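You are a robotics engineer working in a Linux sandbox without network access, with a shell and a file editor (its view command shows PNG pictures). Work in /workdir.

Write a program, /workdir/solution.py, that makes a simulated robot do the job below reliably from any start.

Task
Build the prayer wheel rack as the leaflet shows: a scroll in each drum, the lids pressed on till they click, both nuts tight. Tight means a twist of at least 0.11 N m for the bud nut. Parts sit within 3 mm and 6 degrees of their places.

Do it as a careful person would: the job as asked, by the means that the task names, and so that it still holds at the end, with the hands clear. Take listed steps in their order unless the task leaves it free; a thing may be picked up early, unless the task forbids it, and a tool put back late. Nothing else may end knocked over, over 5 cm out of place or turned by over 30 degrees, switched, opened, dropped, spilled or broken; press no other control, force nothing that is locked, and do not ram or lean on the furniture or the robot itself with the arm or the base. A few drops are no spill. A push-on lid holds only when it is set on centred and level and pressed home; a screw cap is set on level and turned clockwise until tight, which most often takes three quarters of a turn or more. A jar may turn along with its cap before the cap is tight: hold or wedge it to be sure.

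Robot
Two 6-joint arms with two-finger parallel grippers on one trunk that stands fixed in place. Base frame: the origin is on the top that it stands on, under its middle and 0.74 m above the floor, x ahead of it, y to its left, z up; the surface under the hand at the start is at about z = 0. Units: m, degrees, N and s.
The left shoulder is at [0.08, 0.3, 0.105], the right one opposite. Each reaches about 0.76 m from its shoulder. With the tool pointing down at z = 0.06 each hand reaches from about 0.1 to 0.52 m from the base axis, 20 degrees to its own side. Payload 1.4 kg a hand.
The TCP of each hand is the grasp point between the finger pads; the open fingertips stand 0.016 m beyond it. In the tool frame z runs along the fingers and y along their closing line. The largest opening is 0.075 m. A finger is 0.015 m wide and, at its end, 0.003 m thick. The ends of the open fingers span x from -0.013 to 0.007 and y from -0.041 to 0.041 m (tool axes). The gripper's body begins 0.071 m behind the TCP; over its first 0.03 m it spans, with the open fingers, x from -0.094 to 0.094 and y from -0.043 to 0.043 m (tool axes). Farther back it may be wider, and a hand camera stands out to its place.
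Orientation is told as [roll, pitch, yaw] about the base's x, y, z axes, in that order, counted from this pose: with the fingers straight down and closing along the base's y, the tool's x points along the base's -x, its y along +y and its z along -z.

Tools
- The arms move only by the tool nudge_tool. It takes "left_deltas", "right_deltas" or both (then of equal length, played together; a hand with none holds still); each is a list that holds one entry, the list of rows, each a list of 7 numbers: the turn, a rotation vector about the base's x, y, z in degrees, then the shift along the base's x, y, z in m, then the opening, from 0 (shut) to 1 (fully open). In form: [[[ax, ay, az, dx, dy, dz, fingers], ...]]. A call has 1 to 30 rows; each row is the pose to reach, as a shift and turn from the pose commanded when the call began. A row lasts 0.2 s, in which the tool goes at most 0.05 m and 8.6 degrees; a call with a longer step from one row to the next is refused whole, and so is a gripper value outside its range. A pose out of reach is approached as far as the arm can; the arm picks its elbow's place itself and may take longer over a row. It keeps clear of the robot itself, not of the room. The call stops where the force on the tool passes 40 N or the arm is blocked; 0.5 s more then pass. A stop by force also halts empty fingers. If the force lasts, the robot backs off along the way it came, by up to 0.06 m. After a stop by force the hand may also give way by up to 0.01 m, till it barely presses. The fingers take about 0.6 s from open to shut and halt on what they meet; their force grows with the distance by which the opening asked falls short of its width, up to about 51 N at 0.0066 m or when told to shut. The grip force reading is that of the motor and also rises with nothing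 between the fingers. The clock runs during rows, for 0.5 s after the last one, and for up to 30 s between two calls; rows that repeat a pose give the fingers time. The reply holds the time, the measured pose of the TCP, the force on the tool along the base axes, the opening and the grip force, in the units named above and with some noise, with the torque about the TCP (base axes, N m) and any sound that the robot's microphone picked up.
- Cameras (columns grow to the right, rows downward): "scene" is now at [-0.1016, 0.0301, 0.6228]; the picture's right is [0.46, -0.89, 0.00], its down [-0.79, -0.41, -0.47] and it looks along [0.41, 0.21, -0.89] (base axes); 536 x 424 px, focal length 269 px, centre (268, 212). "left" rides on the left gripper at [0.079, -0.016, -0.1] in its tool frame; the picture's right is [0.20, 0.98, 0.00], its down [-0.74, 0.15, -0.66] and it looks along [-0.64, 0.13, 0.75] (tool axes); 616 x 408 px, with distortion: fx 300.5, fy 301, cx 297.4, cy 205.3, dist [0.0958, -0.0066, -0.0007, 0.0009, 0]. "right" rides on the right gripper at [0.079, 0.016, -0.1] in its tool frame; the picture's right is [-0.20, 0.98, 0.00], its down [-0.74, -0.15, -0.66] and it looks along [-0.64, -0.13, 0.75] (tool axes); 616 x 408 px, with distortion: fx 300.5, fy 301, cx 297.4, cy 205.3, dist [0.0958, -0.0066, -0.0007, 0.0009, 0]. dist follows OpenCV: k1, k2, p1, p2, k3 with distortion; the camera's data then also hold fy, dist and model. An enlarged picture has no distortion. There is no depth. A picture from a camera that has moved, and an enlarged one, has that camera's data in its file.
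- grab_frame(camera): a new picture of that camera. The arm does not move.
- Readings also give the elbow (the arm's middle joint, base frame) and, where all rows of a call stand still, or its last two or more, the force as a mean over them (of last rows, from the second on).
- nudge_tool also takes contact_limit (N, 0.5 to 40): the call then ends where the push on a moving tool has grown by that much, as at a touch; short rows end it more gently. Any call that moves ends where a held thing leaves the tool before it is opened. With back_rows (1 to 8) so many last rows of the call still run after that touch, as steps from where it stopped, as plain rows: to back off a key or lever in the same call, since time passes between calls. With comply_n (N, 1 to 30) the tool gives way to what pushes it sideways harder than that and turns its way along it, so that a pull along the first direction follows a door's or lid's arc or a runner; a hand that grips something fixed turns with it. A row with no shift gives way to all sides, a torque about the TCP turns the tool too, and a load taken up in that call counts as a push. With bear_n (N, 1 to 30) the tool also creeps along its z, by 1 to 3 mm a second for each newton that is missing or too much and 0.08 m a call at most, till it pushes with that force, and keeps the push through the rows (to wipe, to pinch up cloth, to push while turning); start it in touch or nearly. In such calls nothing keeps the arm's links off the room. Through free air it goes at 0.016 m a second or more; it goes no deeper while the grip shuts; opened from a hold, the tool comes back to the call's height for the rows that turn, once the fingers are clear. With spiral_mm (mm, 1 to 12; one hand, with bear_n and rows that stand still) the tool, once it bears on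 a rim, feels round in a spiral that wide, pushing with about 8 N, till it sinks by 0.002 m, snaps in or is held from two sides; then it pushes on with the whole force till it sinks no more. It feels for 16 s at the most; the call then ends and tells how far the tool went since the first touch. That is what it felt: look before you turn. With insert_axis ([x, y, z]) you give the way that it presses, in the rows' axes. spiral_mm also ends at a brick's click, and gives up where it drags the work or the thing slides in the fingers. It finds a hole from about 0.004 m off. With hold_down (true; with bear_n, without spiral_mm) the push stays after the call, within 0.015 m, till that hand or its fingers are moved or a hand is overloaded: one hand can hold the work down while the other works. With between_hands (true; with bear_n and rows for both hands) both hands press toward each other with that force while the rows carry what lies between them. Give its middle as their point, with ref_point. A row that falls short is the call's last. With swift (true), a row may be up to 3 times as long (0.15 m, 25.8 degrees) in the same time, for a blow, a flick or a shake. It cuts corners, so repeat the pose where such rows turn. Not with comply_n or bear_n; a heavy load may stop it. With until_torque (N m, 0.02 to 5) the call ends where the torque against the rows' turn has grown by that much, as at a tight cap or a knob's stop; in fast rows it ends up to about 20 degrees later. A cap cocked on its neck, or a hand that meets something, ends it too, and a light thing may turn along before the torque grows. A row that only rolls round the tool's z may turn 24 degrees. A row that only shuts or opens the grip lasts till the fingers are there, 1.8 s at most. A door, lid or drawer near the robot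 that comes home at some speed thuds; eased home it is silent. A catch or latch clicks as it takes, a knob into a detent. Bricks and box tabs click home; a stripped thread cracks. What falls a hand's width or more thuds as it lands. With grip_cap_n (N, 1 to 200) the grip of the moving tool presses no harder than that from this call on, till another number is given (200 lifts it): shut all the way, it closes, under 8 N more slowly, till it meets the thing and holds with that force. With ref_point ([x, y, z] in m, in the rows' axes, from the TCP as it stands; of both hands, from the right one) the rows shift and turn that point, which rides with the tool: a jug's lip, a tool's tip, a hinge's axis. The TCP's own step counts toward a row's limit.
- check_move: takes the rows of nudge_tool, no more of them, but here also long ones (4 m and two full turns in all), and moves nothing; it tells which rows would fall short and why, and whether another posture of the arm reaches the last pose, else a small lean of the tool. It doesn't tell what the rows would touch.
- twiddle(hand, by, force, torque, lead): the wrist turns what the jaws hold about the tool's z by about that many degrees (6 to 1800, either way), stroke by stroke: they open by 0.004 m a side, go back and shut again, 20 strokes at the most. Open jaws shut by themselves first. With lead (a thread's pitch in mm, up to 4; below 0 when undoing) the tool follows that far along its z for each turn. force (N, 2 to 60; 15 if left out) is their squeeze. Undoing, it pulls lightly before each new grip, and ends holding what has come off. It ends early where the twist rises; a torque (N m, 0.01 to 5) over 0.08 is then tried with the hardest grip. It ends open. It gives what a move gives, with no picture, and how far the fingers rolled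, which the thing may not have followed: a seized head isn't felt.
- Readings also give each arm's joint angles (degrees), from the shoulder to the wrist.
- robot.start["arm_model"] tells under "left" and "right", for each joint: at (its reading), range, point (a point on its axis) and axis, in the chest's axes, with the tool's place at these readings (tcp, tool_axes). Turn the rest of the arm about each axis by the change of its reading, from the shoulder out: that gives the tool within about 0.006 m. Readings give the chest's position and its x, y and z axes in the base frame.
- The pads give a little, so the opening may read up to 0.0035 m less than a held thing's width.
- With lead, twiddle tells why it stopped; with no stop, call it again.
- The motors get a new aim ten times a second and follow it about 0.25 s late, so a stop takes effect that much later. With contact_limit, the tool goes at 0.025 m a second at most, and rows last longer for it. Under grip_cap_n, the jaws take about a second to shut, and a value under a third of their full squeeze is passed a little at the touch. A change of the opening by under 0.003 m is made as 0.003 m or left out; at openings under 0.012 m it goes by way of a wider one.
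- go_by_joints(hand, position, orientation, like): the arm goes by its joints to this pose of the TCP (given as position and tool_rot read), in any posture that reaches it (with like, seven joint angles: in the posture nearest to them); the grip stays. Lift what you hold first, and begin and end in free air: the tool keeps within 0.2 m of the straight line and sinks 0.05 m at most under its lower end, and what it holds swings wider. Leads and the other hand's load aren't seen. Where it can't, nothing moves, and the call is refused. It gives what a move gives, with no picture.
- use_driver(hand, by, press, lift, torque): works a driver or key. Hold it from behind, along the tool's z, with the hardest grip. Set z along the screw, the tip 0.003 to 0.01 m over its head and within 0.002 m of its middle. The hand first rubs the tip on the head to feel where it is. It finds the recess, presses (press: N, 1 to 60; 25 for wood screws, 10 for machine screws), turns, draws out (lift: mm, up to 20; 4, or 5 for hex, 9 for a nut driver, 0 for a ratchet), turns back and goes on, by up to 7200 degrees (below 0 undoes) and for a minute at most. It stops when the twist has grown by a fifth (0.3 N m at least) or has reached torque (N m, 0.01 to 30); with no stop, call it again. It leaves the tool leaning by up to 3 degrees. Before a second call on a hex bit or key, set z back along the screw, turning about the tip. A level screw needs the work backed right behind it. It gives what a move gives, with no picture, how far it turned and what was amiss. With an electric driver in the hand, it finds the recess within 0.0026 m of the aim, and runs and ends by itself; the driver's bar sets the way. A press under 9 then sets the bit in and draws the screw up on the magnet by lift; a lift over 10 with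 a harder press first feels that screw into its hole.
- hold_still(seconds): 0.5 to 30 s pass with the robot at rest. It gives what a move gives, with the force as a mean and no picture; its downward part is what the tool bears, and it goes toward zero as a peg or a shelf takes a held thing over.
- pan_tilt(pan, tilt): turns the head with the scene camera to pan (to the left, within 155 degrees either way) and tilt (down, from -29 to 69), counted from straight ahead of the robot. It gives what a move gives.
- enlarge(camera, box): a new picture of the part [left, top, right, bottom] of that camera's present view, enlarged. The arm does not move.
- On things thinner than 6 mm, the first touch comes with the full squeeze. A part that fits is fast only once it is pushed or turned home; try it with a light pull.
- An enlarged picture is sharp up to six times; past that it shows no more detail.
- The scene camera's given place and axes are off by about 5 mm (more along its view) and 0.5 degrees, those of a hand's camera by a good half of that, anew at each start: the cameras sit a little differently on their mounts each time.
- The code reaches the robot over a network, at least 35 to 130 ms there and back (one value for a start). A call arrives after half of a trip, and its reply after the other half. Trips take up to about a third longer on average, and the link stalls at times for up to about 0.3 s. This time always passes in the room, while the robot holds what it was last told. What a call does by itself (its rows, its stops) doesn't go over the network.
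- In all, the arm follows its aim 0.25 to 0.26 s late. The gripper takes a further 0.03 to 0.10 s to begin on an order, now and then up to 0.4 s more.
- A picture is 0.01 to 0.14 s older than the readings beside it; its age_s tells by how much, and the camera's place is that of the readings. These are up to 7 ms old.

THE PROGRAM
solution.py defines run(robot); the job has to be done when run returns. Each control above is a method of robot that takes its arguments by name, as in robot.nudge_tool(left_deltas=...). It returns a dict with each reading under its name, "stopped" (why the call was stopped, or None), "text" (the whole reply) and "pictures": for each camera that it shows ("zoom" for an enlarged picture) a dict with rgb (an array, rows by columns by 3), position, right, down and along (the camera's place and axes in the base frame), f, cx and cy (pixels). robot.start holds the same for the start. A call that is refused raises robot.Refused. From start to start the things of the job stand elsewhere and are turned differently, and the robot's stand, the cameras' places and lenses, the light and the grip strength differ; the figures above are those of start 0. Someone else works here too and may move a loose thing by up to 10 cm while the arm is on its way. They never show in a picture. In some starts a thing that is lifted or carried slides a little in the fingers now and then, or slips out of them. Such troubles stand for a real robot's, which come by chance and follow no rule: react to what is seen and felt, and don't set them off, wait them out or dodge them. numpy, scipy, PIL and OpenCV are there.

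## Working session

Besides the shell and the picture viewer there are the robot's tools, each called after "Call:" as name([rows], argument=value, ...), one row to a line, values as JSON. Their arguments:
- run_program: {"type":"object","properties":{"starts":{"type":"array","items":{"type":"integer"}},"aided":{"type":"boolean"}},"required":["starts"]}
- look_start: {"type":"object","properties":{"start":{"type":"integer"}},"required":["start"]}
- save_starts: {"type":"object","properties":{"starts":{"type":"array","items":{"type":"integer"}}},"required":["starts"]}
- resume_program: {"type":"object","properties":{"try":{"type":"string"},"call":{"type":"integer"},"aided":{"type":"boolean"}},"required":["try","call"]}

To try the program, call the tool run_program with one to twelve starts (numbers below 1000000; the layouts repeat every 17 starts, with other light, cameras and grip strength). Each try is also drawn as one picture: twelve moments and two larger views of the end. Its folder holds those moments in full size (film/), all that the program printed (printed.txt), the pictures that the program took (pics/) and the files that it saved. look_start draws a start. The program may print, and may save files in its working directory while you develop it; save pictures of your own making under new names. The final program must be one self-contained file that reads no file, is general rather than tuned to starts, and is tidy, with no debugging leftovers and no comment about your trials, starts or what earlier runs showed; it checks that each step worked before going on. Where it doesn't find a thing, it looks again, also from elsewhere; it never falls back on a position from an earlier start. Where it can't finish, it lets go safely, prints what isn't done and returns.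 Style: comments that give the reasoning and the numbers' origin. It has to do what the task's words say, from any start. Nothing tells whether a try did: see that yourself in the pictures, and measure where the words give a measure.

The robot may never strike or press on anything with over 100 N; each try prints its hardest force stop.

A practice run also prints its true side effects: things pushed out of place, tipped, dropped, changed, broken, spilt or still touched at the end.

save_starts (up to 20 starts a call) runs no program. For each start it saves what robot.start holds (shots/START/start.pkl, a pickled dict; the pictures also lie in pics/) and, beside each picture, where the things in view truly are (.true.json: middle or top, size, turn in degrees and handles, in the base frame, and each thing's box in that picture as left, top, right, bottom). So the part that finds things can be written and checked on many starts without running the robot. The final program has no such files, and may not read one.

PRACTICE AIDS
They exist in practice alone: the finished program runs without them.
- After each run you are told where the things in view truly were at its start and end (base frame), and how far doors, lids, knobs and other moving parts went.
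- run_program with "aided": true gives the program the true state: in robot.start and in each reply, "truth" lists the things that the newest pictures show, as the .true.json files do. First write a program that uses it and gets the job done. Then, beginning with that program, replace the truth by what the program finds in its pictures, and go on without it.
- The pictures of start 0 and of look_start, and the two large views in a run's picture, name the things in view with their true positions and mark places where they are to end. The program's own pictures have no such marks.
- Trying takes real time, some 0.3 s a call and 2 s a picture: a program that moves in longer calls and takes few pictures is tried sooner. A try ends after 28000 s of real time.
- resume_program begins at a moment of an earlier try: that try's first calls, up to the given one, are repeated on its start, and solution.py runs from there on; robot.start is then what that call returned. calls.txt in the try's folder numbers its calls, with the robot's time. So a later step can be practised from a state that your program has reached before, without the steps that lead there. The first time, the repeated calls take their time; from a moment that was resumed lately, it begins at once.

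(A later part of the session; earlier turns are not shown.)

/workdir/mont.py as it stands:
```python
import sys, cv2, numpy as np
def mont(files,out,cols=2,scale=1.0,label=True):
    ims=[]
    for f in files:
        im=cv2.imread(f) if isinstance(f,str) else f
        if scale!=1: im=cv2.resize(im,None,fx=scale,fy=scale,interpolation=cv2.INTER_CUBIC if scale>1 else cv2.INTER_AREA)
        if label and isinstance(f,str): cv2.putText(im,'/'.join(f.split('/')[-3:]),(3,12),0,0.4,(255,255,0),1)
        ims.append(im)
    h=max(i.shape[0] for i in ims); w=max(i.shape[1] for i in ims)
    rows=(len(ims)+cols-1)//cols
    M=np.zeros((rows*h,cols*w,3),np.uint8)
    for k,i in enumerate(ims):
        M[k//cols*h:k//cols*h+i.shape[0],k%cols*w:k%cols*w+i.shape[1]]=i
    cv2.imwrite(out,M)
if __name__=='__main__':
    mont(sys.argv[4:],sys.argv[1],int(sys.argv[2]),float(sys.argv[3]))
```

```bash
cd /workdir && cat src/e_world.py
```

```text
# ---------------------------------------------------------------------------------------------
# Looking: finding the things, keeping track of them, and mapping what else stands on the table
# ---------------------------------------------------------------------------------------------

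CELL = 0.01
GRID = np.stack([*np.meshgrid(np.arange(-0.35, 0.95, CELL), np.arange(-1.1, 1.1, CELL), indexing="ij"),
                 np.zeros((130, 220))], -1)
ROUND = ("bush", "nut", "scroll", "lid", "drum")


def from_bases(P):
    """Distance on the table to the nearer arm's base."""
    return np.hypot(P[..., 0] - 0.06, np.abs(P[..., 1]) - 0.3)


def disc(radius):
    return cv2.getStructuringElement(cv2.MORPH_ELLIPSE, (2 * int(radius) + 1,) * 2)


def silhouette(view, shapes, T):
    mask = np.zeros(view.size[::-1], np.uint8)
    for shape in shapes:
        points = apply(T, shape.outline(inv(T)[:3, 3])[0])
        points = points[points[:, 2] > 0.02]
        if len(points) > 2:
            uv = np.clip(view.project(points), -3000, 3000)
            cv2.fillConvexPoly(mask, cv2.convexHull(np.round(uv).astype(np.int32)), 1)
    return mask


class Rig:
    """The robot with what is known about it and about the table."""

    def __init__(self, robot):
        self.robot, self.belief = robot, Belief()
        self.arms = [Arm(self, hand) for hand in SIDE]
        self.head_mount = self.belief.add(spread(0.5, (5, 5, 8)))
        self.pan = None
        self.stand, self.things = None, []
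        self.bare, self.covered = np.zeros((2,) + GRID.shape[:2], bool)
        self.map_clutter()

    def call(self, name, **arguments):
        reply = getattr(self.robot, name)(**arguments)
        count_call(name, reply)  #DEV
        for arm in self.arms if "left_position" in reply else ():
            arm.take(reply)
        return reply

    def loose(self, name=None):
        return [t for t in self.things if t.kind and not t.carrier and name in (None, t.name)]

    def picture(self, arm=None, box=None):
        """A view from that arm's camera (or the scene camera). It holds until the robot moves."""
        name = arm.hand if arm else "scene"
        view = View(self.call("enlarge", camera=name, box=box)["pictures"]["zoom"] if box else
                    self.call("grab_frame", camera=name)["pictures"][name])
        view.arm, x = arm, lambda: self.belief.x
        if arm:
            view.slots = np.r_[arm.slots(), arm.mount]
            view.camera = lambda: arm.pose() @ arm.lens @ step(x()[arm.mount])
        else:
            view.slots, view.camera = self.head_mount, lambda: view.told @ step(x()[self.head_mount])
        balls = [FIXED_BALLS] + [a.balls() if a is not arm else link_balls(a.hand, a.true(a.q))[:6] for a in self.arms]
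        balls = carried(inv(view.camera()), np.vstack(balls))
        for (u, v), (_, _, depth, radius) in zip(view.project(balls[:, :3]), balls):
            if depth > 1.5 * radius and abs(u) + abs(v) < 5000:
                cv2.circle(view.blocked, (int(u), int(v)), int(view.f[0] * radius / depth), 1.0, -1)
        return view

    def closer(self, view, point, size):
        """The view enlarged to that far round a point, or the view itself where that gains little."""
        p = apply(inv(view.camera()), point)
        half = np.maximum(view.f[1] * size * norm(p) / p[2] ** 2 / view.size[1], 1 / 12) * view.size
        if p[2] < 0.05 or half[0] > 0.3 * view.size[0]:
            return view
        middle = np.clip(view.project(p), half + 1, view.size - half - 1)
        return self.picture(view.arm, [int(v) for v in np.r_[middle - half, middle + half]])

    def screens(self, view, T, size, but=None):
        """What may hide something of that size at T before the camera."""
        to_camera, found = inv(view.camera()), []
        for thing in self.things:
            pose = to_camera @ thing.pose()
            apart = norm(unit(pose[:3, 3]) - unit(T[:3, 3]))
            if thing is not but and apart < 1.2 * (size / norm(T[:3, 3]) + thing.size / norm(pose[:3, 3])):
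                found.append((pose, thing.shapes))
        if view.arm:
            found.append((to_camera @ view.arm.pose(), finger_shapes(view.arm.width)))
        return found

    def measure(self, view, shapes, pose, slots, others, doubt=0.0):
        """Fit shapes to a view near where they are expected. Returns what Belief.learn takes, or None."""
        prior, J, cov = self.belief.predict(pose, slots)
        cov = cov + doubt
        best = fit(view, shapes, search(view, shapes, prior, 2 * cov, others), prior, cov, others)
        if best[2] < 0.7:  # the coarse search can be led astray by neighbours of the same colour
            best = max(best, fit(view, shapes, prior, prior, cov, others), key=lambda f: f[2])
        T, after, share, count = best
        d = gap(prior, T)
        good = share > 0.5 and count >= 20 and d @ inv(cov) @ d < 36
        show_fit(view, shapes, prior, T, others, cov, after, share, count, good)  #DEV
        return (pose, J, cov, T, after) if good else None

    def observe(self, view, thing, *doubts):
        """Find a thing in a view, allowing in turn for its having shifted by each of the doubts."""
        def pose():
            return inv(view.camera()) @ thing.pose()

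        others = self.screens(view, pose(), thing.size, thing)
        for doubt in doubts or (0.0,):
            found = self.measure(view, thing.shapes, pose, np.r_[view.slots, thing.slots()], others, doubt)
            if found:
                self.belief.loosen(thing.slot, doubt)
                self.belief.learn(*found)
                return True
        return False

    def observe_fingers(self, view):
        """The fingers in their own camera's picture tell how the camera sits on the hand."""
        arm = view.arm
        found = self.measure(view, finger_shapes(arm.width), lambda: inv(view.camera()) @ arm.pose(), arm.mount, ())
        if found:
            self.belief.learn(*found)

    def explained(self, view, margin=3 * MM):
        """The pixels taken up by the robot and by the things already known, with a margin."""
        to_camera, mask = inv(view.camera()), view.blocked > 0
        for thing in self.things + [view.arm] * bool(view.arm):
            T = to_camera @ thing.pose()
            if T[2, 3] > 0.03:
                shapes = finger_shapes(thing.width) if thing is view.arm else thing.shapes
                mask |= cv2.dilate(silhouette(view, shapes, T), disc(1.5 + view.f[0] * margin / T[2, 3])) > 0
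        return mask

    def likeness(self, view, shapes, pose, cov):
        """How well a model, searched for near a pose, matches: its score (0 if it doesn't) and pose."""
        camera = view.camera()
        prior = inv(camera) @ pose
        others = self.screens(view, prior, 0.16 if shapes[0].colour == "red" else 0.06)
        T, _, share, count = fit(view, shapes, search(view, shapes, prior, cov, others, count=240), prior, cov, others)
        body = silhouette(view, [s for s in shapes if s.colour != "steel"], T)
        rim = cv2.dilate(body, disc(2 + view.f[0] * 4 * MM / T[2, 3])) > cv2.dilate(body, disc(1))
        body, rim = (body > 0) & view.fresh, rim & view.fresh
        if share < 0.45 or count < 0.55 * len(outline(shapes, T)[0]) or not body.any() or not rim.any():
            return 0, None
        material = view.maps[shapes[0].colour]
        fill, spill, wood = material[body].mean(), material[rim].mean(), view.maps["wood"][rim].mean()
        log("  like", [k for k in SHAPES if SHAPES[k] is shapes], (camera @ T)[:3, 3], "share %.2f fill %.2f spill %.2f wood %.2f" % (share, fill, spill, wood))  #DEV
        # A part is filled with its material and has table round it; the leaflet's drawings have paper.
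        return (share + fill - 2 * spill if fill > 0.7 and spill < 0.35 and wood > 0.3 else 0), camera @ T

    def adopt(self, view, name, pose):
        flat = shift(*pose[:2, 3]) @ turn(2, heading(pose[:3, 0]))
        thing = Thing(self.belief, name, flat, on_table(15, 0.1 if name in ROUND else 3))
        if self.observe(view, thing):
            self.things.append(thing)
            self.stand = thing if name == "stand" else self.stand
            log("found", name, thing.pose()[:3, 3], heading(thing.pose()[:3, 0]))  #DEV
            return True
        return False

    def find_lacquered(self, view, name):
        """Look for the stand or the rail: the red as seen from above is matched with a rectangle."""
        base = SHAPES[name][0]
        uv = view.project(apply(inv(view.camera()), GRID.reshape(-1, 3) + 1.5 * base.half[2] * UP))
        shown = view.inside(uv) & (sample((~self.explained(view)).astype(np.float32), uv) > 0.5)
        red = ((2 * sample(view.maps["red"], uv) - 1) * shown).reshape(GRID.shape[:2]).astype(np.float32)
        offsets, yaws, scores = np.mgrid[-20:21, -20:21].transpose(1, 2, 0) * CELL, np.arange(0, 180, 4), []
        for yaw in yaws:
            beyond = (np.abs(offsets @ turn(2, yaw)[:2, :2]) - base.half[:2]).max(-1)
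            inner, band = ramp(beyond, CELL / 2, -CELL / 2), (beyond > CELL) & (beyond < 3 * CELL)
            scores.append(cv2.filter2D(red, -1, inner / inner.sum() - 0.5 * band / band.sum()))
        scores = np.array(scores) * (from_bases(GRID) < 0.8)
        for _ in range(3):
            k, i, j = np.unravel_index(scores.argmax(), scores.shape)
            if scores[k, i, j] < 0.4:
                break
            close = self.closer(view, GRID[i, j] + 0.03 * UP, 0.2)
            close.fresh = ~self.explained(close)
            score, pose = self.likeness(close, SHAPES[name], shift(*GRID[i, j]) @ turn(2, yaws[k]),
                                        spread((0.7, 0.7, 4), (25, 15, 6)))
            if score and self.adopt(close, name, pose):
                return
            scores[:, norm(GRID - GRID[i, j], axis=-1) < 0.06] = 0

    def scan(self, view):
        """Bring the list of things in line with a view: drop what has gone, add what is new."""
        to_camera = inv(view.camera())
        for part in self.loose():
            T = to_camera @ part.pose()
            P = outline(part.shapes, T, self.screens(view, T, part.size, part))[0]
            points = apply(T, 0.6 * P + 0.2 * part.kind.height * UP)
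            uv = view.project(points)
            uv = uv[view.shows(uv) & (points[:, 2] > 0.05)]
            if len(uv) > 0.7 * len(outline(part.shapes, T)[0]):
                slack = disc(view.f[0] * 6 * MM / T[2, 3])
                if sample(cv2.dilate(view.maps[part.shapes[0].colour], slack), uv).mean() < 0.25:
                    log("gone", part.name, part.pose()[:3, 3])  #DEV
                    self.things.remove(part)
        for name in ("stand", "rail"):
            if not any(t.name == name for t in self.things) and (self.stand or name == "stand"):
                self.find_lacquered(view, name)
        tried = []
        while True:
            brass = ((view.maps["copper"] > 0.3) & ~self.explained(view)).astype(np.uint8)
            _, _, stats, middles = cv2.connectedComponentsWithStats(brass)
            for area, middle in sorted(zip(stats[1:, 4], map(tuple, middles[1:])), reverse=True):
                point = view.on_level(view.camera(), np.array(middle), 0.012)
                if point is None or from_bases(point) > 0.85 or any(norm(point - p) < 0.012 for p in tried):
                    continue
                # A bush, the smallest part, shows some 300 square mm; the largest about ten times that.
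                if 80 < area * (apply(to_camera, point)[2] / view.f[0] / MM) ** 2 < 12000 and area >= 3:
                    tried.append(point)
                    if self.identify(self.closer(view, point, 0.06), point):
                        break
            else:
                return

    def identify(self, view, point):
        """Try each kind of round part at a spot of brass colour, and adopt the best that matches."""
        view.fresh, eye, matches = ~self.explained(view, MM), view.camera()[:3, 3], []
        for name in ROUND:
            centre = eye + (point - eye) * (eye[2] - KINDS[name].height / 2) / (eye[2] - point[2])
            matches.append((*self.likeness(view, SHAPES[name], shift(*centre[:2]),
                                           spread((0.7, 0.7, 0.1), (10, 10, 2))), name))
        score, pose, name = max(matches, key=lambda match: match[0])
        return score > 1.0 and self.adopt(view, name, pose)

    def note_table(self, view):
        """Note where a view shows bare table, and where something that isn't of the job covers it."""
        points = apply(inv(view.camera()), GRID)
        uv = view.project(points)
        near = cv2.dilate(self.explained(view, 8 * MM).astype(np.uint8), disc(0.03 * view.f[0]))
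        shown = view.inside(uv) & (points[..., 2] > 0.05)
        wood = sample(view.maps["wood"], uv) > 0.5
        self.bare |= shown & wood
        self.covered |= shown & ~wood & (sample(near, uv) == 0)
        self.map_clutter()

    def map_clutter(self):
        """Signed distance to the nearest patch that was never seen bare (jars, leaflet, walls)."""
        clutter = cv2.morphologyEx((self.covered & ~self.bare).astype(np.uint8), cv2.MORPH_OPEN, disc(1))
        clutter = cv2.morphologyEx(clutter, cv2.MORPH_CLOSE, disc(2))
        outside, inside = (np.minimum(cv2.distanceTransform(m, cv2.DIST_L2, 5), 50) for m in (1 - clutter, clutter))
        self.clutter = (outside - inside) * CELL - CELL

    def from_clutter(self, P):
        """Clearance of points from the clutter. Its height isn't seen: it is taken to be a jar's at
        the edge, and to rise steeply behind that, as the leaflet does."""
        d = sample(self.clutter, (P[..., 1::-1] - GRID[0, 0, 1::-1]) / CELL)
        return np.maximum(d, P[..., 2] - np.clip(0.115 - 3 * (d + 0.03), 0.115, 0.3))

    def overview(self, pan):
        """The scene camera's view at that pan, tilted so as to take in 0.1 to 1 m from the post."""
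        if pan != self.pan:
            self.call("pan_tilt", pan=pan, tilt=58)
            self.pan = pan
        return self.picture()

    def survey(self):
        for pan in (60, 0, -60)[::1 if self.pan == 60 else -1]:
            view = self.overview(pan)
            self.scan(view)
            if self.stand:
                self.note_table(view)
```

```bash
cd /workdir && cat src/f_plan.py src/g_job.py dev/hooks.py build.py
```

```text
# ---------------------------------------------------------------------------------------------
# Planning: which arm takes a part at which angle, and by which way it gets there
# ---------------------------------------------------------------------------------------------

YAWS = np.arange(0, 360, 12)
TILTS = (-36, -24, -12, 0, 10, 20, 30, 40, 48, 55)
DROPS = np.array([0, 4, 8, 12, 16, 20, 24, 28, 33, 40]) * MM


def apart(A, B):
    """For each set of balls in A, its least clearance from the balls B."""
    d = norm(A[..., :, None, :3] - B[..., None, :, :3], axis=-1) - A[..., :, None, 3] - B[..., None, :, 3]
    return d.min((-1, -2))


def room(rig, arm, Q, width, load=None, skip=None):
    """For each posture, the least clearance of arm, hand and load (balls in tool axes) from all else."""
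    if not len(Q):
        return np.zeros(0)
    true = arm.true(Q)
    tool, limbs = forward(arm.hand, true), link_balls(arm.hand, true)
    balls = hand_balls(arm.hand, width)
    balls = balls if load is None else np.vstack([balls, load])
    hand = carried(tool, balls)
    both = np.concatenate([hand, limbs[:, 6:]], 1)
    P, r = both[..., :3], both[..., 3]
    d = np.minimum(rig.from_clutter(P), P[..., 2] + 0.012 * (r < 3.5 * MM)) - r  # tips may skim the table
    solids = [(t.pose(), t.shapes, t.size) for t in rig.things if t is not skip and t.carrier is not arm]
    for pose, shapes, size in solids + [(np.eye(4), FOOT_PLATES, 0.42)]:
        near = norm(P - pose[:3, 3], axis=-1) - r < size + 0.05
        near &= P[..., 2] - r < pose[2, 3] + (0.06 if shapes is FOOT_PLATES else 0.18)
        local = apply(inv(pose), P[near])
        d[near] = np.minimum(d[near], np.min([s.distance(local) for s in shapes], 0) - r[near])
    other = next(a for a in rig.arms if a is not arm).balls()
    other = np.vstack([other[:13], other[13::10] + [0, 0, 0, 0.02], FIXED_BALLS])
    other = other[norm(other[:, None, :3] - tool[:, :3, 3], axis=-1).min(1) < 0.35]
    least = np.minimum(d.min(1), apart(hand[:, ::2], limbs[:, :5]))
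    return np.minimum(least, apart(both, other)) if len(other) else least


def lifted(arm, T, height):
    """Poses that far above T. Where the wrist can't keep the orientation up there, it leans outward."""
    out = shift(z=height) @ T
    about = turn(2, heading(T[..., :3, 3] - base_of(arm.hand)))
    for lean in (4, 8, 14, 22, 32):
        short = room_in_joints(arm.posture(out)) < 3
        if not short.any():
            break
        leaning = about @ turn(1, -lean) @ inv(about) @ T
        leaning[..., :3, 3] = out[..., :3, 3]
        out = np.where(short[..., None, None], leaning, out)
    return out


def grasp(kind, tilt, along=0.0):
    """The tool's pose in an upright part's axes. The tips' lowest corner is at the kind's height."""
    R = pointing(0, tilt)
    lowest = apply(R, np.array([[FINGER[0][1], 0, FINGER[0][0]], [FINGER[0][2], 0, FINGER[0][0]]]) * MM)[:, 2].min()
    pad = apply(R, kind.pad)
    return shift(along - pad[0], 0, kind.low - lowest) @ R


def grasps(kind):
    """The ways to hold a kind of part, each with a cost: 20 degrees of tilt set the pads plumb."""
    alongs = (0, -0.03, 0.03) if kind.name == "rail" else (0,)
    return [(grasp(kind, tilt, along), ((tilt - 18) / 35) ** 2 + 30 * abs(along))
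            for tilt in TILTS for along in alongs]


def headings(kind):
    return turn(2, (0, 180) if kind.name == "rail" else YAWS)


def open_width(kind):
    return min(kind.width + 0.022, OPEN)


def posture_cost(Q):
    """Far from the joints' limits and with a straight wrist is best; infinite where out of reach."""
    margin = room_in_joints(Q)
    cost = 2 * np.exp(-np.maximum(margin, 0) / 5) + (Q[..., 4] / 50) ** 2 + (Q[..., 5] / 130) ** 2
    return np.where(margin > 2, cost, np.inf)


def tightness(clearance):
    return np.where(clearance > 0, 3 * np.exp(-np.maximum(clearance, 0) / 0.005), np.inf)


def table_costs(rig, arm, kind, poses, skip=None, load=None):
    """What it costs to come down to each of these tool poses on the table with open fingers."""
    flat = poses.reshape(-1, 4, 4)
    Q = arm.posture(flat)
    cost = posture_cost(Q)
    fine = np.flatnonzero(np.isfinite(cost))
    top = arm.posture(lifted(arm, flat[fine], 0.06))
    fine, top = fine[room_in_joints(top) > 2], top[room_in_joints(top) > 2]
    total = np.full(len(flat), np.inf)
    total[fine] = cost[fine] + tightness(np.minimum(room(rig, arm, Q[fine], open_width(kind), load, skip),
                                                    room(rig, arm, top, open_width(kind), load, skip)))
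    return total.reshape(poses.shape[:-2])


def seat_costs(rig, arm, kind, poses):
    """For tool poses that hold a part on its seat: the cost, and how far above the seat the hand has
    to let go. Only bush, drum and scroll may slide the rest of the way."""
    flat, rise = poses.reshape(-1, 4, 4), kind.tip - kind.seat
    cost = posture_cost(arm.posture(shift(z=rise + 0.008) @ flat))
    total, drop = np.full(len(flat), np.inf), np.zeros(len(flat))
    for height in DROPS if kind.name in ("bush", "drum", "scroll") else DROPS[:1]:
        fine = np.flatnonzero(cost + 60 * height < total)
        Q = arm.posture(shift(z=height) @ flat[fine])
        fine, Q = fine[room_in_joints(Q) > 2], Q[room_in_joints(Q) > 2]
        here = cost[fine] + 60 * height + 0.5 * tightness(room(rig, arm, Q, kind.width + 0.007) - MM)
        drop[fine[here < total[fine]]] = height
        total[fine] = np.minimum(total[fine], here)
    return total.reshape(poses.shape[:-2]), drop.reshape(poses.shape[:-2])


def free_spots(rig, part):
    """Poses on bare table between the arms where a part can be set down to be taken anew."""
    known = np.array([t.pose()[:2, 3] for t in rig.things] + [base_of(hand)[:2] for hand in SIDE], np.float32)
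    hull, outline_balls, found = cv2.convexHull(known), part_balls(part.name), []
    bare = cv2.erode(cv2.morphologyEx(rig.bare.astype(np.uint8), cv2.MORPH_CLOSE, disc(4)), disc(3))
    yaws = range(0, 180, 30) if part.name == "rail" else (0,)
    for x, y, yaw in itertools.product(np.arange(0.12, 0.44, 0.03), np.arange(-0.24, 0.25, 0.03), yaws):
        T = shift(x, y) @ turn(2, yaw)
        P = apply(T, outline_balls[:, :3])
        if cv2.pointPolygonTest(hull, (x, y), True) > -0.05 and sample(bare, (P[:, 1::-1] - GRID[0, 0, 1::-1]) / CELL).all():
            found.append((T, P))
    P = np.array([P for _, P in found]).reshape(len(found), -1, 3)
    gaps = [s.distance(apply(inv(t.pose()), P)).min(1) for t in rig.things if t is not part for s in t.shapes[:1]]
    gaps += [s.distance(P).min(1) for s in FOOT_PLATES] + [rig.from_clutter(P).min(1)]
    score = np.minimum(np.min(gaps, 0), 0.06) - 0.1 * np.array([abs(T[1, 3]) + abs(T[0, 3] - 0.25) for T, _ in found])
    spots = []
    for i in np.argsort(-score):
        if np.min(gaps, 0)[i] > 0.02 and all(norm(found[i][0] - T) > 0.07 for T in spots) and len(spots) < 8:
            spots.append(found[i][0])
    return spots


def choose_grasp(rig, part, seat):
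    """The arm and tool pose to take a part with, and the spot to hand it on at if that is needed."""
    kind = part.kind
    holds, liking = map(np.array, zip(*grasps(kind)))

    def all_ways(pose):
        return pose @ headings(kind) @ holds[:, None]

    def on_table_at(pose):
        return np.array([table_costs(rig, arm, kind, all_ways(pose), part) for arm in rig.arms])

    take = on_table_at(part.pose()) + liking[:, None]
    give = np.array([seat_costs(rig, arm, kind, all_ways(seat))[0].min(1) for arm in rig.arms])
    options, RELAY = [(take + give[..., None], None)], 3.0  # setting down on the way costs that much
    if options[0][0].min() > take.min() + (give + liking).min() + RELAY:
        for spot in free_spots(rig, part):
            there = on_table_at(spot).min(2)
            options.append((take + there[..., None] + (there + liking + give).min() + RELAY, spot))
    costs, spot = min(options, key=lambda option: option[0].min())
    a, g, h = np.unravel_index(costs.argmin(), costs.shape)
    log("plan", part.name, part.pose()[:3, 3], rig.arms[a].hand, "grasp", g, "cost %.2f take %.2f give %.2f" % (costs.min(), take.min(), give.min()), None if spot is None else spot[:2, 3])  #DEV
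    return costs.min(), rig.arms[a], all_ways(part.pose())[g, h], spot


def tucked(arm, base):
    """A posture drawn in toward the arm's base, the fingertips well above the stand and the jars."""
    place = shift(*base_of(arm.hand)[:2]) @ turn(2, base) @ shift(0.23, 0, 0.21)
    return inverse(arm.hand, place @ pointing(0, 22))


def travel(rig, arm, goal):
    """Go to a posture by the way that best combines shortness and clearance."""
    load = carried(arm.load.local(), part_balls(arm.load.name)) if arm.load else None
    escapes = []
    for q in (arm.q, goal):
        T = forward(arm.hand, arm.true(q))
        high, home = arm.posture(lifted(arm, T, max(0.19 - T[2, 3], 0.02))), tucked(arm, q[0])
        escapes.append([[], [home]] + [[high], [high, home]] * bool(room_in_joints(high) > 2))
    ways = [out + back[::-1] + [goal] for out in escapes[0] for back in escapes[1]]
    paths = [arm.spaced(way, 0.025, 10, arm.q) for way in ways]
    clear = np.split(room(rig, arm, np.vstack(paths), max(arm.width, arm.opening * OPEN), load),
                     np.cumsum([len(path) for path in paths])[:-1])
    costs = [0.04 * len(c) + np.exp(-np.maximum(c, -0.03) / 0.012).sum() + 30 * (c.min() < 0) for c in clear]
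    best = int(np.argmin(costs))
    log("travel", arm.hand, "way", best, "of", len(ways), "rows", len(paths[best]), "room %.3f" % clear[best].min(), goal)  #DEV
    if clear[best].min() < min(room(rig, arm, arm.q[None], arm.width, load)[0], 0) - 0.004:
        raise Setback(f"no clear way for the {arm.hand} arm")
    arm.swing(ways[best])


def park(rig, arm, outward=60):
    goal = tucked(arm, outward * SIDE[arm.hand])
    if np.abs(arm.q - goal).max() > 3:
        travel(rig, arm, goal)


def outlooks(rig, arm, point, distances, margin):
    """Postures from which the hand's camera sees a point above the fingers in its picture."""
    aims = [apply(arm.lens, d * unit(np.array([0, -0.3, 1]))) for d in distances]
    poses = np.array([shift(*point) @ pointing(YAWS, tilt) @ shift(*-aim)
                      for tilt in range(-30, 50, 10) for aim in aims]).reshape(-1, 4, 4)
    Q = arm.posture(poses)
    Q = Q[(room_in_joints(Q) > 5) & (np.abs(Q[:, 4]) < 45) & (np.abs(Q[:, 0]) < 110)]
    return Q[room(rig, arm, Q, OPEN) > margin]


# ---------------------------------------------------------------------------------------------
# The job
# ---------------------------------------------------------------------------------------------

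NUDGED, SHOVED = on_table(4, 1.5), on_table(40, 10)


def prepare(rig):
    """Draw the arms in, find the things, and learn each arm's errors by looking at the stand."""
    for arm in rig.arms:
        view = rig.picture(arm)
        rig.observe_fingers(view)
        start = arm.pose()
        arm.swing([arm.posture(lifted(arm, shift(*-0.08 * (start[:3, 3] - base_of(arm.hand))) @ start, 0.05)),
                   tucked(arm, arm.q[0]), tucked(arm, 60 * SIDE[arm.hand])])
    rig.survey()
    if not rig.stand:
        raise Setback("the stand wasn't found")
    for arm in rig.arms:
        visited = []
        for margin in (0.07, 0.05, 0.04, 0.04):
            Q = outlooks(rig, arm, apply(rig.stand.pose(), 0.05 * UP), (0.26, 0.33, 0.42, 0.52), margin)
            novelty = np.min([norm(Q - q, axis=1) for q in visited], 0) if visited else -norm(Q - tucked(arm, 0), axis=1)
            visited.append(Q[np.argmax(np.minimum(novelty, 70) - 0.1 * norm(Q - arm.q, axis=1))])
            travel(rig, arm, visited[-1])
            view = rig.picture(arm)
            rig.observe_fingers(view)
            rig.observe(view, rig.stand)
            report(rig, arm)  #DEV
        rig.survey() if arm is rig.arms[0] else None
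        park(rig, arm)


def run(robot):
    rig = Rig(robot)
    prepare(rig)
    report(rig)  #DEV
import pickle as _pk, os as _os, time as _time
np.set_printoptions(linewidth=250,precision=3,suppress=True)
class DEV: f=None; calls=0; clock=0; truth=[]; n=0; pic=0; t0=_time.time(); quiet=False
def log(*a):
    if DEV.quiet: return
    if DEV.f is None: DEV.f=open('log.txt','w')
    print('%4d %6.1f'%(DEV.calls,DEV.clock),*[np.array2string(x,precision=4 if np.abs(x).max()<1 and x.shape==(3,) else 2,separator=' ',max_line_width=300) if isinstance(x,np.ndarray) and x.size else x for x in a],file=DEV.f,flush=True)
def count_call(name,reply):
    DEV.calls+=1; DEV.clock=reply.get('clock',DEV.clock)
    if reply.get('truth'): DEV.truth=reply['truth']
    t=reply['text']
    if reply.get('stopped') or name not in('nudge_tool','grab_frame','enlarge','pan_tilt') or 'sound' in t.lower() or 'hear' in t.lower() or 'microphone' in t.lower(): log('TEXT',name,' | '.join(l for l in t.split('\n') if not l.startswith(('left_','right_','chest','clock','head pan')))[:700])
NAMES={'stand':'wheel stand','bush':'bearing bush','drum':'wheel drum','scroll':'paper scroll','lid':'drum lid','rail':'top rail','nut':'bud nut'}
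def report(rig,arm=None):
    x=rig.belief.x
    if arm: log('calib',arm.hand,'zero',x[arm.zero],'sag',x[arm.sag],'play',x[arm.play],'mount',x[arm.mount]*np.r_[[57.3]*3,[1000]*3]); return
    for t in rig.things: log('thing',t.name,t.pose()[:3,3],round(float(heading(t.pose()[:3,0])),1),type(t.carrier).__name__)
    im=np.dstack([rig.bare*120,rig.bare*120,rig.covered*120+(rig.clutter<0)*130]).astype(np.uint8)
    for t in rig.things: cv2.circle(im,tuple(int(v) for v in (t.pose()[1::-1,3]-GRID[0,0,1::-1])/CELL),2,(0,255,0),-1)
    cv2.imwrite('map.png',cv2.resize(im[::-1,::-1],None,fx=3,fy=3,interpolation=0))
def show_fit(view,shapes,prior,T,others,cov,after,share,count,good):
    name=([k for k in SHAPES if SHAPES[k] is shapes]+['fingers'])[0]; d=gap(prior,T)
    log('fit',name,view.arm.hand if view.arm else 'scene','OK' if good else 'BAD','share %.2f n %d maha %.1f'%(share,count,d@inv(cov)@d),'d',d*np.r_[[57.3]*3,[1000]*3],'sd',np.sqrt(np.diag(after))[3:]*1000)
    if name=='fingers' and good or DEV.quiet: return
    if not hasattr(view,'im'): view.im=cv2.resize(cv2.cvtColor(view.picture['rgb'],cv2.COLOR_RGB2BGR),None,fx=1.5,fy=1.5,interpolation=cv2.INTER_CUBIC); view.no=DEV.calls; cv2.putText(view.im,str(view.no),(5,20),0,0.7,(255,255,0),2)
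    P,M,C=outline(shapes,T,others); uv,n,g,ok=in_pixels(view,T,P,M)
    for p in uv[ok]: cv2.circle(view.im,tuple(int(x) for x in np.round(((p+.5)*1.5-.5)*8)),6,(0,255,0) if good else (255,0,255),-1,cv2.LINE_AA,3)
    _os.makedirs('fits',exist_ok=True); cv2.imwrite('fits/%04d.jpg'%view.no,view.im)
    if view.arm:
        DEV.n+=1; pic=dict(view.picture); pic['rgb']=cv2.imencode('.png',pic['rgb'])[1] if not good or share<0.65 or DEV.n%4==0 else None
        if pic['rgb'] is not None: _pk.dump((pic,name,prior,T,cov,[(p,([k for k in SHAPES if SHAPES[k] is s]+[view.arm.width])[0]) for p,s in others],share,good),open('fits/%04d_%s_%d.pkl'%(view.no,name,DEV.n),'wb'))
import glob,sys,re
src=''.join(open(f).read() for f in sorted(glob.glob('/workdir/src/*.py')))
if 'final' in sys.argv: src=''.join(l for l in src.splitlines(True) if not l.rstrip().endswith('#DEV'))
else: src+='\n\n'+open('/workdir/dev/hooks.py').read()+''.join('\n'+open('/workdir/dev/'+f).read() for f in sys.argv[1:])
compile(src,'solution.py','exec'); open('/workdir/solution.py','w').write(src); print(src.count('\n'),'lines')
```

```bash
cd /workdir && python build.py && cat dev/fake.py && cat dev/lib.py && ls runs shots | head -60
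```

```text
1315 lines
"""offline stand-in: python fake.py START  (kinematics, flat pictures, no forces)"""
import sys,os,pickle,json,glob,time
exec(compile(open('/workdir/solution.py').read(),'/workdir/solution.py','exec'))
COL={'red':(120,35,38),'gold':(190,140,35),'plain':(150,105,25),'copper':(165,80,45),'steel':(150,150,150),'black':(45,45,45),None:(45,45,45),'white':(225,225,220)}
def layout(s):
    f='/workdir/dev/layouts.json'; L=json.load(open(f)) if os.path.exists(f) else {}
    if str(s%17) in L: return L[str(s%17)]
    T={}
    for f in glob.glob(f'/workdir/shots/{s%17}/pics/*.true.json'):
        for t in json.load(open(f))['things']: T[(t['name'],tuple(t['centre']))]=t
    back={v:k for k,v in NAMES.items()}
    return [(back[t['name']],*t['centre'][:2],t['yaw']) for t in T.values() if t['name'] in back]
class Fake:
    class Refused(Exception): pass
    def __init__(s,n):
        s.S=S=pickle.load(open(f'/workdir/shots/{n%17}/start.pkl','rb')); s.rng=np.random.default_rng(n); s.clock=0; s.head=S['head pan, tilt']
        s.things=[dict(name=k,T=shift(x,y)@turn(2,yaw),held=None) for k,x,y,yaw in layout(n)]; s.q,s.cmd,s.off,s.w,s.lens={},{},{},{},{}
        for h in SIDE:
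            T=shift(*S[h+'_position']); T[:3,:3]=Rotation.from_euler('xyz',S[h+'_tool_rot'],degrees=True).as_matrix(); T=T@DOWN
            s.cmd[h]=T; s.q[h]=inverse(h,T); s.off[h]=s.rng.normal(size=6)*1.5; s.w[h]=0.075; s.lens[h]=inv(T)@View(S['pictures'][h]).told
        s.scene0=View(S['pictures']['scene']).told; s.h0=s.headT()
        s.start=s.reply(); s.start['pictures']={c:s.render(c) for c in('left','right','scene')}
    def headT(s): return shift(-0.15,0,0.6)@turn(2,s.head[0])@turn(1,s.head[1])
    def tool(s,h): return forward(h,s.q[h]+s.off[h])
    def reply(s,text='',stopped=None):
        r=dict(stopped=stopped,text=text,clock=s.clock,pictures={}); r['head pan, tilt']=s.head
        for h,sd in SIDE.items():
            a=s.q[h]; T=forward(h,a); r[h+'_position']=T[:3,3].round(4); r[h+'_tool_rot']=Rotation.from_matrix((T@DOWN)[:3,:3]).as_euler('xyz',degrees=True).round(1)
            r[h+'_joint angles']=np.round([-sd*a[0],a[1],0,a[2],a[3],sd*a[4]+90,sd*a[5]],1); r[h+'_gripper_width']=s.w[h]; r[h+'_gripper_force']=0
            for k in('ft_force','torque','mean force'): r[h+'_'+k]=[0,0,0]
        return r
    def pose(s,t): return s.tool(t['held'])@t['T'] if t['held'] else t['T']
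    def render(s,c,box=None):
        p=dict(s.S['pictures'][c]); H,W=p['rgb'].shape[:2]
        if c=='scene': told=s.headT()@inv(s.h0)@s.scene0; cam=told@step(np.r_[.005,-.004,.003,.003,.002,.005])
        else: told=forward(c,s.q[c])@s.lens[c]; cam=s.tool(c)@s.lens[c]@step(np.r_[.003,0,.002,.001,-.002,.003])
        if box:
            assert 0<=box[0]<box[2]<=W and 0<=box[1]<box[3]<=H,box
            k=W/(box[2]-box[0]); p.update(f=p['f']*k,fy=p['f']*k,cx=(p['cx']-box[0])*k,cy=(p['cy']-box[1])*k,dist=[0]*5)
        p.update(position=told[:3,3],right=told[:3,0],down=told[:3,1],along=told[:3,2])
        v=View({**p,'rgb':p['rgb'][:8,:8]}); im=np.empty((H*3,W*3,3),np.uint8); im[:]=(185,145,102); items=[]
        def add(T,shapes):
            for sh in shapes:
                if isinstance(sh,Wedge): P=sh.corners.reshape(-1,3)
                elif isinstance(sh,Box): P=sh.centre+np.array(list(itertools.product((-1,1),repeat=3)))*(sh.half-sh.bevel*.3)
                else: P=sh.outline(inv(T)[:3,3])[0]
                P=apply(T,P)
                if len(P)>2 and P[:,2].min()>0.012:
                    z=norm(P.mean(0))+(0.15 if isinstance(sh,Box) and sh.half[0]>.1 and sh.half[1]>.03 else 0)-(0.02 if isinstance(sh,Ring) else 0)
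                    items.append((z,P,(90,40,15) if isinstance(sh,Ring) else COL[sh.colour]))
        for t in s.things: add(inv(cam)@s.pose(t),SHAPES[t['name']])
        for h in SIDE: add(inv(cam)@s.tool(h),finger_shapes(s.w[h])[:8])
        for z,P,col in sorted(items,key=lambda i:-i[0]): cv2.fillConvexPoly(im,cv2.convexHull(np.clip((v.project(P)*3+1)*16,-3e5,3e5).astype(np.int32)),col,cv2.LINE_8,4)
        p['rgb']=cv2.resize(im,(W,H),interpolation=cv2.INTER_AREA); return p
    def grab_frame(s,camera): return dict(stopped=None,text='',pictures={camera:s.render(camera)})
    def enlarge(s,camera,box): return dict(stopped=None,text='',pictures={'zoom':s.render(camera,box)})
    def pan_tilt(s,pan,tilt): s.head=[pan,tilt]; s.clock+=1.5; return s.reply()
    def hold_still(s,seconds): s.clock+=seconds; return s.reply()
    def check_move(s,**k): return dict(stopped=None,text='every row is in reach')
    def go_by_joints(s,hand,position,orientation,like=None):
        T=shift(*position); T[:3,:3]=Rotation.from_euler('xyz',orientation,degrees=True).as_matrix(); s.aim(hand,T@DOWN); return s.reply()
    def aim(s,h,T):
        c=inverse(h,T); assert room_in_joints(c)>-0.1,c
        s.cmd[h]=T; L=LAG*s.rng.uniform(.9,1.1,6); s.q[h]=np.clip(s.q[h],c-L,c+L)
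    def nudge_tool(s,left_deltas=None,right_deltas=None,**k):
        for h,rows in(('left',left_deltas),('right',right_deltas)):
            if not rows: continue
            rows=np.array(rows[0]); assert 1<=len(rows)<=30 and np.isfinite(rows).all(); T0=s.cmd[h]
            for r in rows:
                T=T0.copy(); T[:3,3]+=r[3:6]; T[:3,:3]=Rotation.from_rotvec(r[:3],degrees=True).as_matrix()@T0[:3,:3]; d=gap(s.cmd[h],T)
                assert norm(d[3:])<=.05 and norm(d[:3])<=np.radians(8.6),d
                s.aim(h,T); s.fingers(h,r[6]*OPEN); s.clock+=.2
        s.clock+=.6; return s.reply('click' if k.get('bear_n') else '')
    def fingers(s,h,w):
        held=[t for t in s.things if t['held']==h]
        if held:
            t=held[0]; K=KINDS[t['name']]
            if w>K.width:
                T=s.pose(t); t['held']=None; st=[t for t in s.things if t['name']=='stand'][0]['T']; L=inv(st)@T; x=min(K.places,key=lambda x:abs(x*MM-L[0,3]))
                if norm(L[:2,3]-[x*MM,0])<.004 and L[2,3]<K.tip: t['T']=st@shift(x*MM,0,K.seat); print('seated',t['name'],x,'off',(L[:3,3]-[x*MM,0,K.seat])*1000)
                else: t['T']=shift(*T[:2,3])@turn(2,heading(T[:3,0])); print('put',t['name'],T[:3,3])
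                s.w[h]=w
            return
        s.w[h]=w
        for t in s.things:
            K=KINDS.get(t['name'])
            if K and w<K.width and not t['held']:
                p=apply(inv(t['T'])@s.tool(h),K.pad)
                if abs(p[1])<.012 and abs(p[0])<(.14 if K.name=='rail' else .008) and 0<p[2]<K.height+.005:
                    t['T']=inv(s.tool(h))@t['T']; t['T'][1,3]-=apply(t['T'],p[2]*UP)[1]; t['held']=h; s.w[h]=K.width; return
if __name__=='__main__':
    n=int(sys.argv[1]); os.makedirs(f'/workdir/fake/{n}',exist_ok=True); os.chdir(f'/workdir/fake/{n}'); t=time.time()
    R=Fake(n); run(R); print('clock',round(R.clock),'calls',DEV.calls,'real',round(time.time()-t))
import glob,os,sys,pickle,json,time
sys.path[:0]=['/workdir','/workdir/dev']
for _f in sorted(glob.glob('/workdir/src/*.py')): exec(compile(open(_f).read(),_f,'exec'))
exec(open('/workdir/dev/hooks.py').read())
from mont import mont
from scipy.spatial import cKDTree
np.set_printoptions(linewidth=220,precision=3,suppress=True)
def adjoint(T):
    R,t=T[:3,:3],T[:3,3]; A=np.zeros((6,6)); A[:3,:3]=A[3:,3:]=R; A[3:,:3]=np.cross(t,R.T).T; return A
def camcov(T,rot,mm):
    A=adjoint(inv(T)); return A@spread(rot,mm)@A.T
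def draw(view,shapes,T,others=(),k=2,im=None,col=(0,255,0),gamma=1):
    if im is None: im=cv2.resize((255*(cv2.cvtColor(view.picture['rgb'],cv2.COLOR_RGB2BGR)/255.)**gamma).astype(np.uint8),None,fx=k,fy=k,interpolation=cv2.INTER_CUBIC)
    P,M,C=outline(shapes,T,others); uv,n,g,ok=in_pixels(view,T,P,M)
    for p in uv[ok]: cv2.circle(im,tuple(int(x) for x in np.round(((p+.5)*k-.5)*8)),7,col,-1,cv2.LINE_AA,3)
    return im
def refine(make,dims,free,obs,iters=6,reaches=(6,4,3),minshare=0.35,prior=0.05):
    """obs: list of [view,T,cov,T0,others,extra kwargs]"""
    dims=dict(dims)
    for it in range(iters):
        A=np.eye(len(free))*prior; b=np.zeros(len(free)); shares=[]; rs=[]
        for o in obs:
            v,T,cov,T0,others,kw=o; S=make(**dims,**kw)
            T,c,sh,n=fit(v,S,T,T0,cov,others,reaches=reaches); F=fit.last; o[1]=T; shares.append(sh)
            if sh<minshare: continue
            P0,M0,_=outline(S,T,others); D=[]; g=norm(F['J'][:,3:],axis=1)
            for k in free:
                d=dict(dims); d[k]+=0.01; P1,M1,_=outline(make(**d,**kw),T,others)
                j=cKDTree(np.c_[P1,M1*0.003]).query(np.c_[F['P'],F['M']*0.003])[1]
                D.append(np.clip(((P1[j]-F['P'])*F['M']).sum(1)/0.01,-0.002,0.002)*g)
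            D=np.array(D).T; w=F['w']; J=F['J']; W=inv(cov); H=J.T@(J*w[:,None])+W; B=J.T@(D*w[:,None])
            A+=D.T@(D*w[:,None])-B.T@np.linalg.solve(H,B); b+=D.T@(w*F['res'])-B.T@np.linalg.solve(H,J.T@(w*F['res'])-W@gap(T0,T)); rs.append(np.sqrt((w*F['res']**2).sum()/w.sum()))
        x=np.linalg.solve(A,b)
        for k,dx in zip(free,x): dims[k]+=float(np.clip(dx,-1.5,1.5))
        if it in(0,iters-1): print(it,'share %.2f/%.2f rms %.3f'%(np.median(shares),min(shares),np.median(rs)),{k:round(dims[k],2) for k in free})
    print('sd',np.round(np.sqrt(np.diag(inv(A))),2))
    return dims
def read_pose(r,h):
    T=shift(*r[h+'_position']); T[:3,:3]=Rotation.from_euler('xyz',r[h+'_tool_rot'],degrees=True).as_matrix(); return T@DOWN
runs:
002_start1
003_start1
004_start1
005_start1
006_start1
007_start1
007_start11
008_start1
009_start1

shots:
0
1
10
11
12
13
14
15
16
2
3
4
5
6
7
8
9
```

Call:
run_program(starts=[1])

```text
start 1: the program ran to its end; ended at 94 s after 130 calls; force stops 0; side effects: none; picture: runs/010_start1/film.png
truly, at the start (base frame, m): wheel stand middle [0.276, 0.07, 0.066], turned -90.0 degrees; wheel drum middle [0.201, 0.335, 0.024], turned -49.0 degrees; paper scroll middle [0.401, 0.543, 0.019], turned 147.0 degrees; bearing bush middle [0.118, 0.113, 0.005], turned 10.0 degrees; wheel drum middle [0.11, 0.483, 0.024], turned 135.0 degrees; paper scroll middle [0.273, -0.276, 0.019], turned 119.0 degrees; bearing bush middle [0.126, -0.015, 0.005], turned -129.0 degrees; wheel drum middle [0.198, -0.161, 0.024], turned 4.0 degrees; paper scroll middle [0.202, -0.349, 0.019], turned 65.0 degrees; top rail middle [0.195, 0.059, 0.008], turned -89.0 degrees; drum lid middle [0.375, 0.128, 0.013], turned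 -180.0 degrees; drum lid middle [0.334, -0.166, 0.013], turned -34.0 degrees; drum lid middle [0.517, -0.254, 0.013], turned -170.0 degrees; bud nut middle [0.408, 0.439, 0.014], turned -23.0 degrees; bud nut middle [0.403, -0.193, 0.014], turned -98.0 degrees; lid middle [0.545, -0.53, 0.104], turned -90.0 degrees
truly, at the end (base frame, m): wheel stand middle [0.276, 0.07, 0.066], turned -90.0 degrees; bearing bush middle [0.35, 0.047, 0.005], turned -91.0 degrees; bearing bush middle [0.118, 0.113, 0.005], turned 10.0 degrees; paper scroll middle [0.273, -0.276, 0.019], turned 119.0 degrees; bearing bush middle [0.126, -0.015, 0.005], turned -129.0 degrees; wheel drum middle [0.198, -0.161, 0.024], turned 4.0 degrees; paper scroll middle [0.202, -0.349, 0.019], turned 65.0 degrees; top rail middle [0.195, 0.059, 0.008], turned -89.0 degrees; drum lid middle [0.375, 0.128, 0.013], turned -180.0 degrees; drum lid middle [0.334, -0.166, 0.013], turned -34.0 degrees; drum lid middle [0.517, -0.254, 0.013], turned -170.0 degrees; bud nut middle [0.403, -0.193, 0.014], turned -98.0 degrees; lid middle [0.545, -0.53, 0.104], turned -90.0 degrees; cinnabar jar middle [0.545, -0.53, 0.054], turned -90.0 degrees
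```

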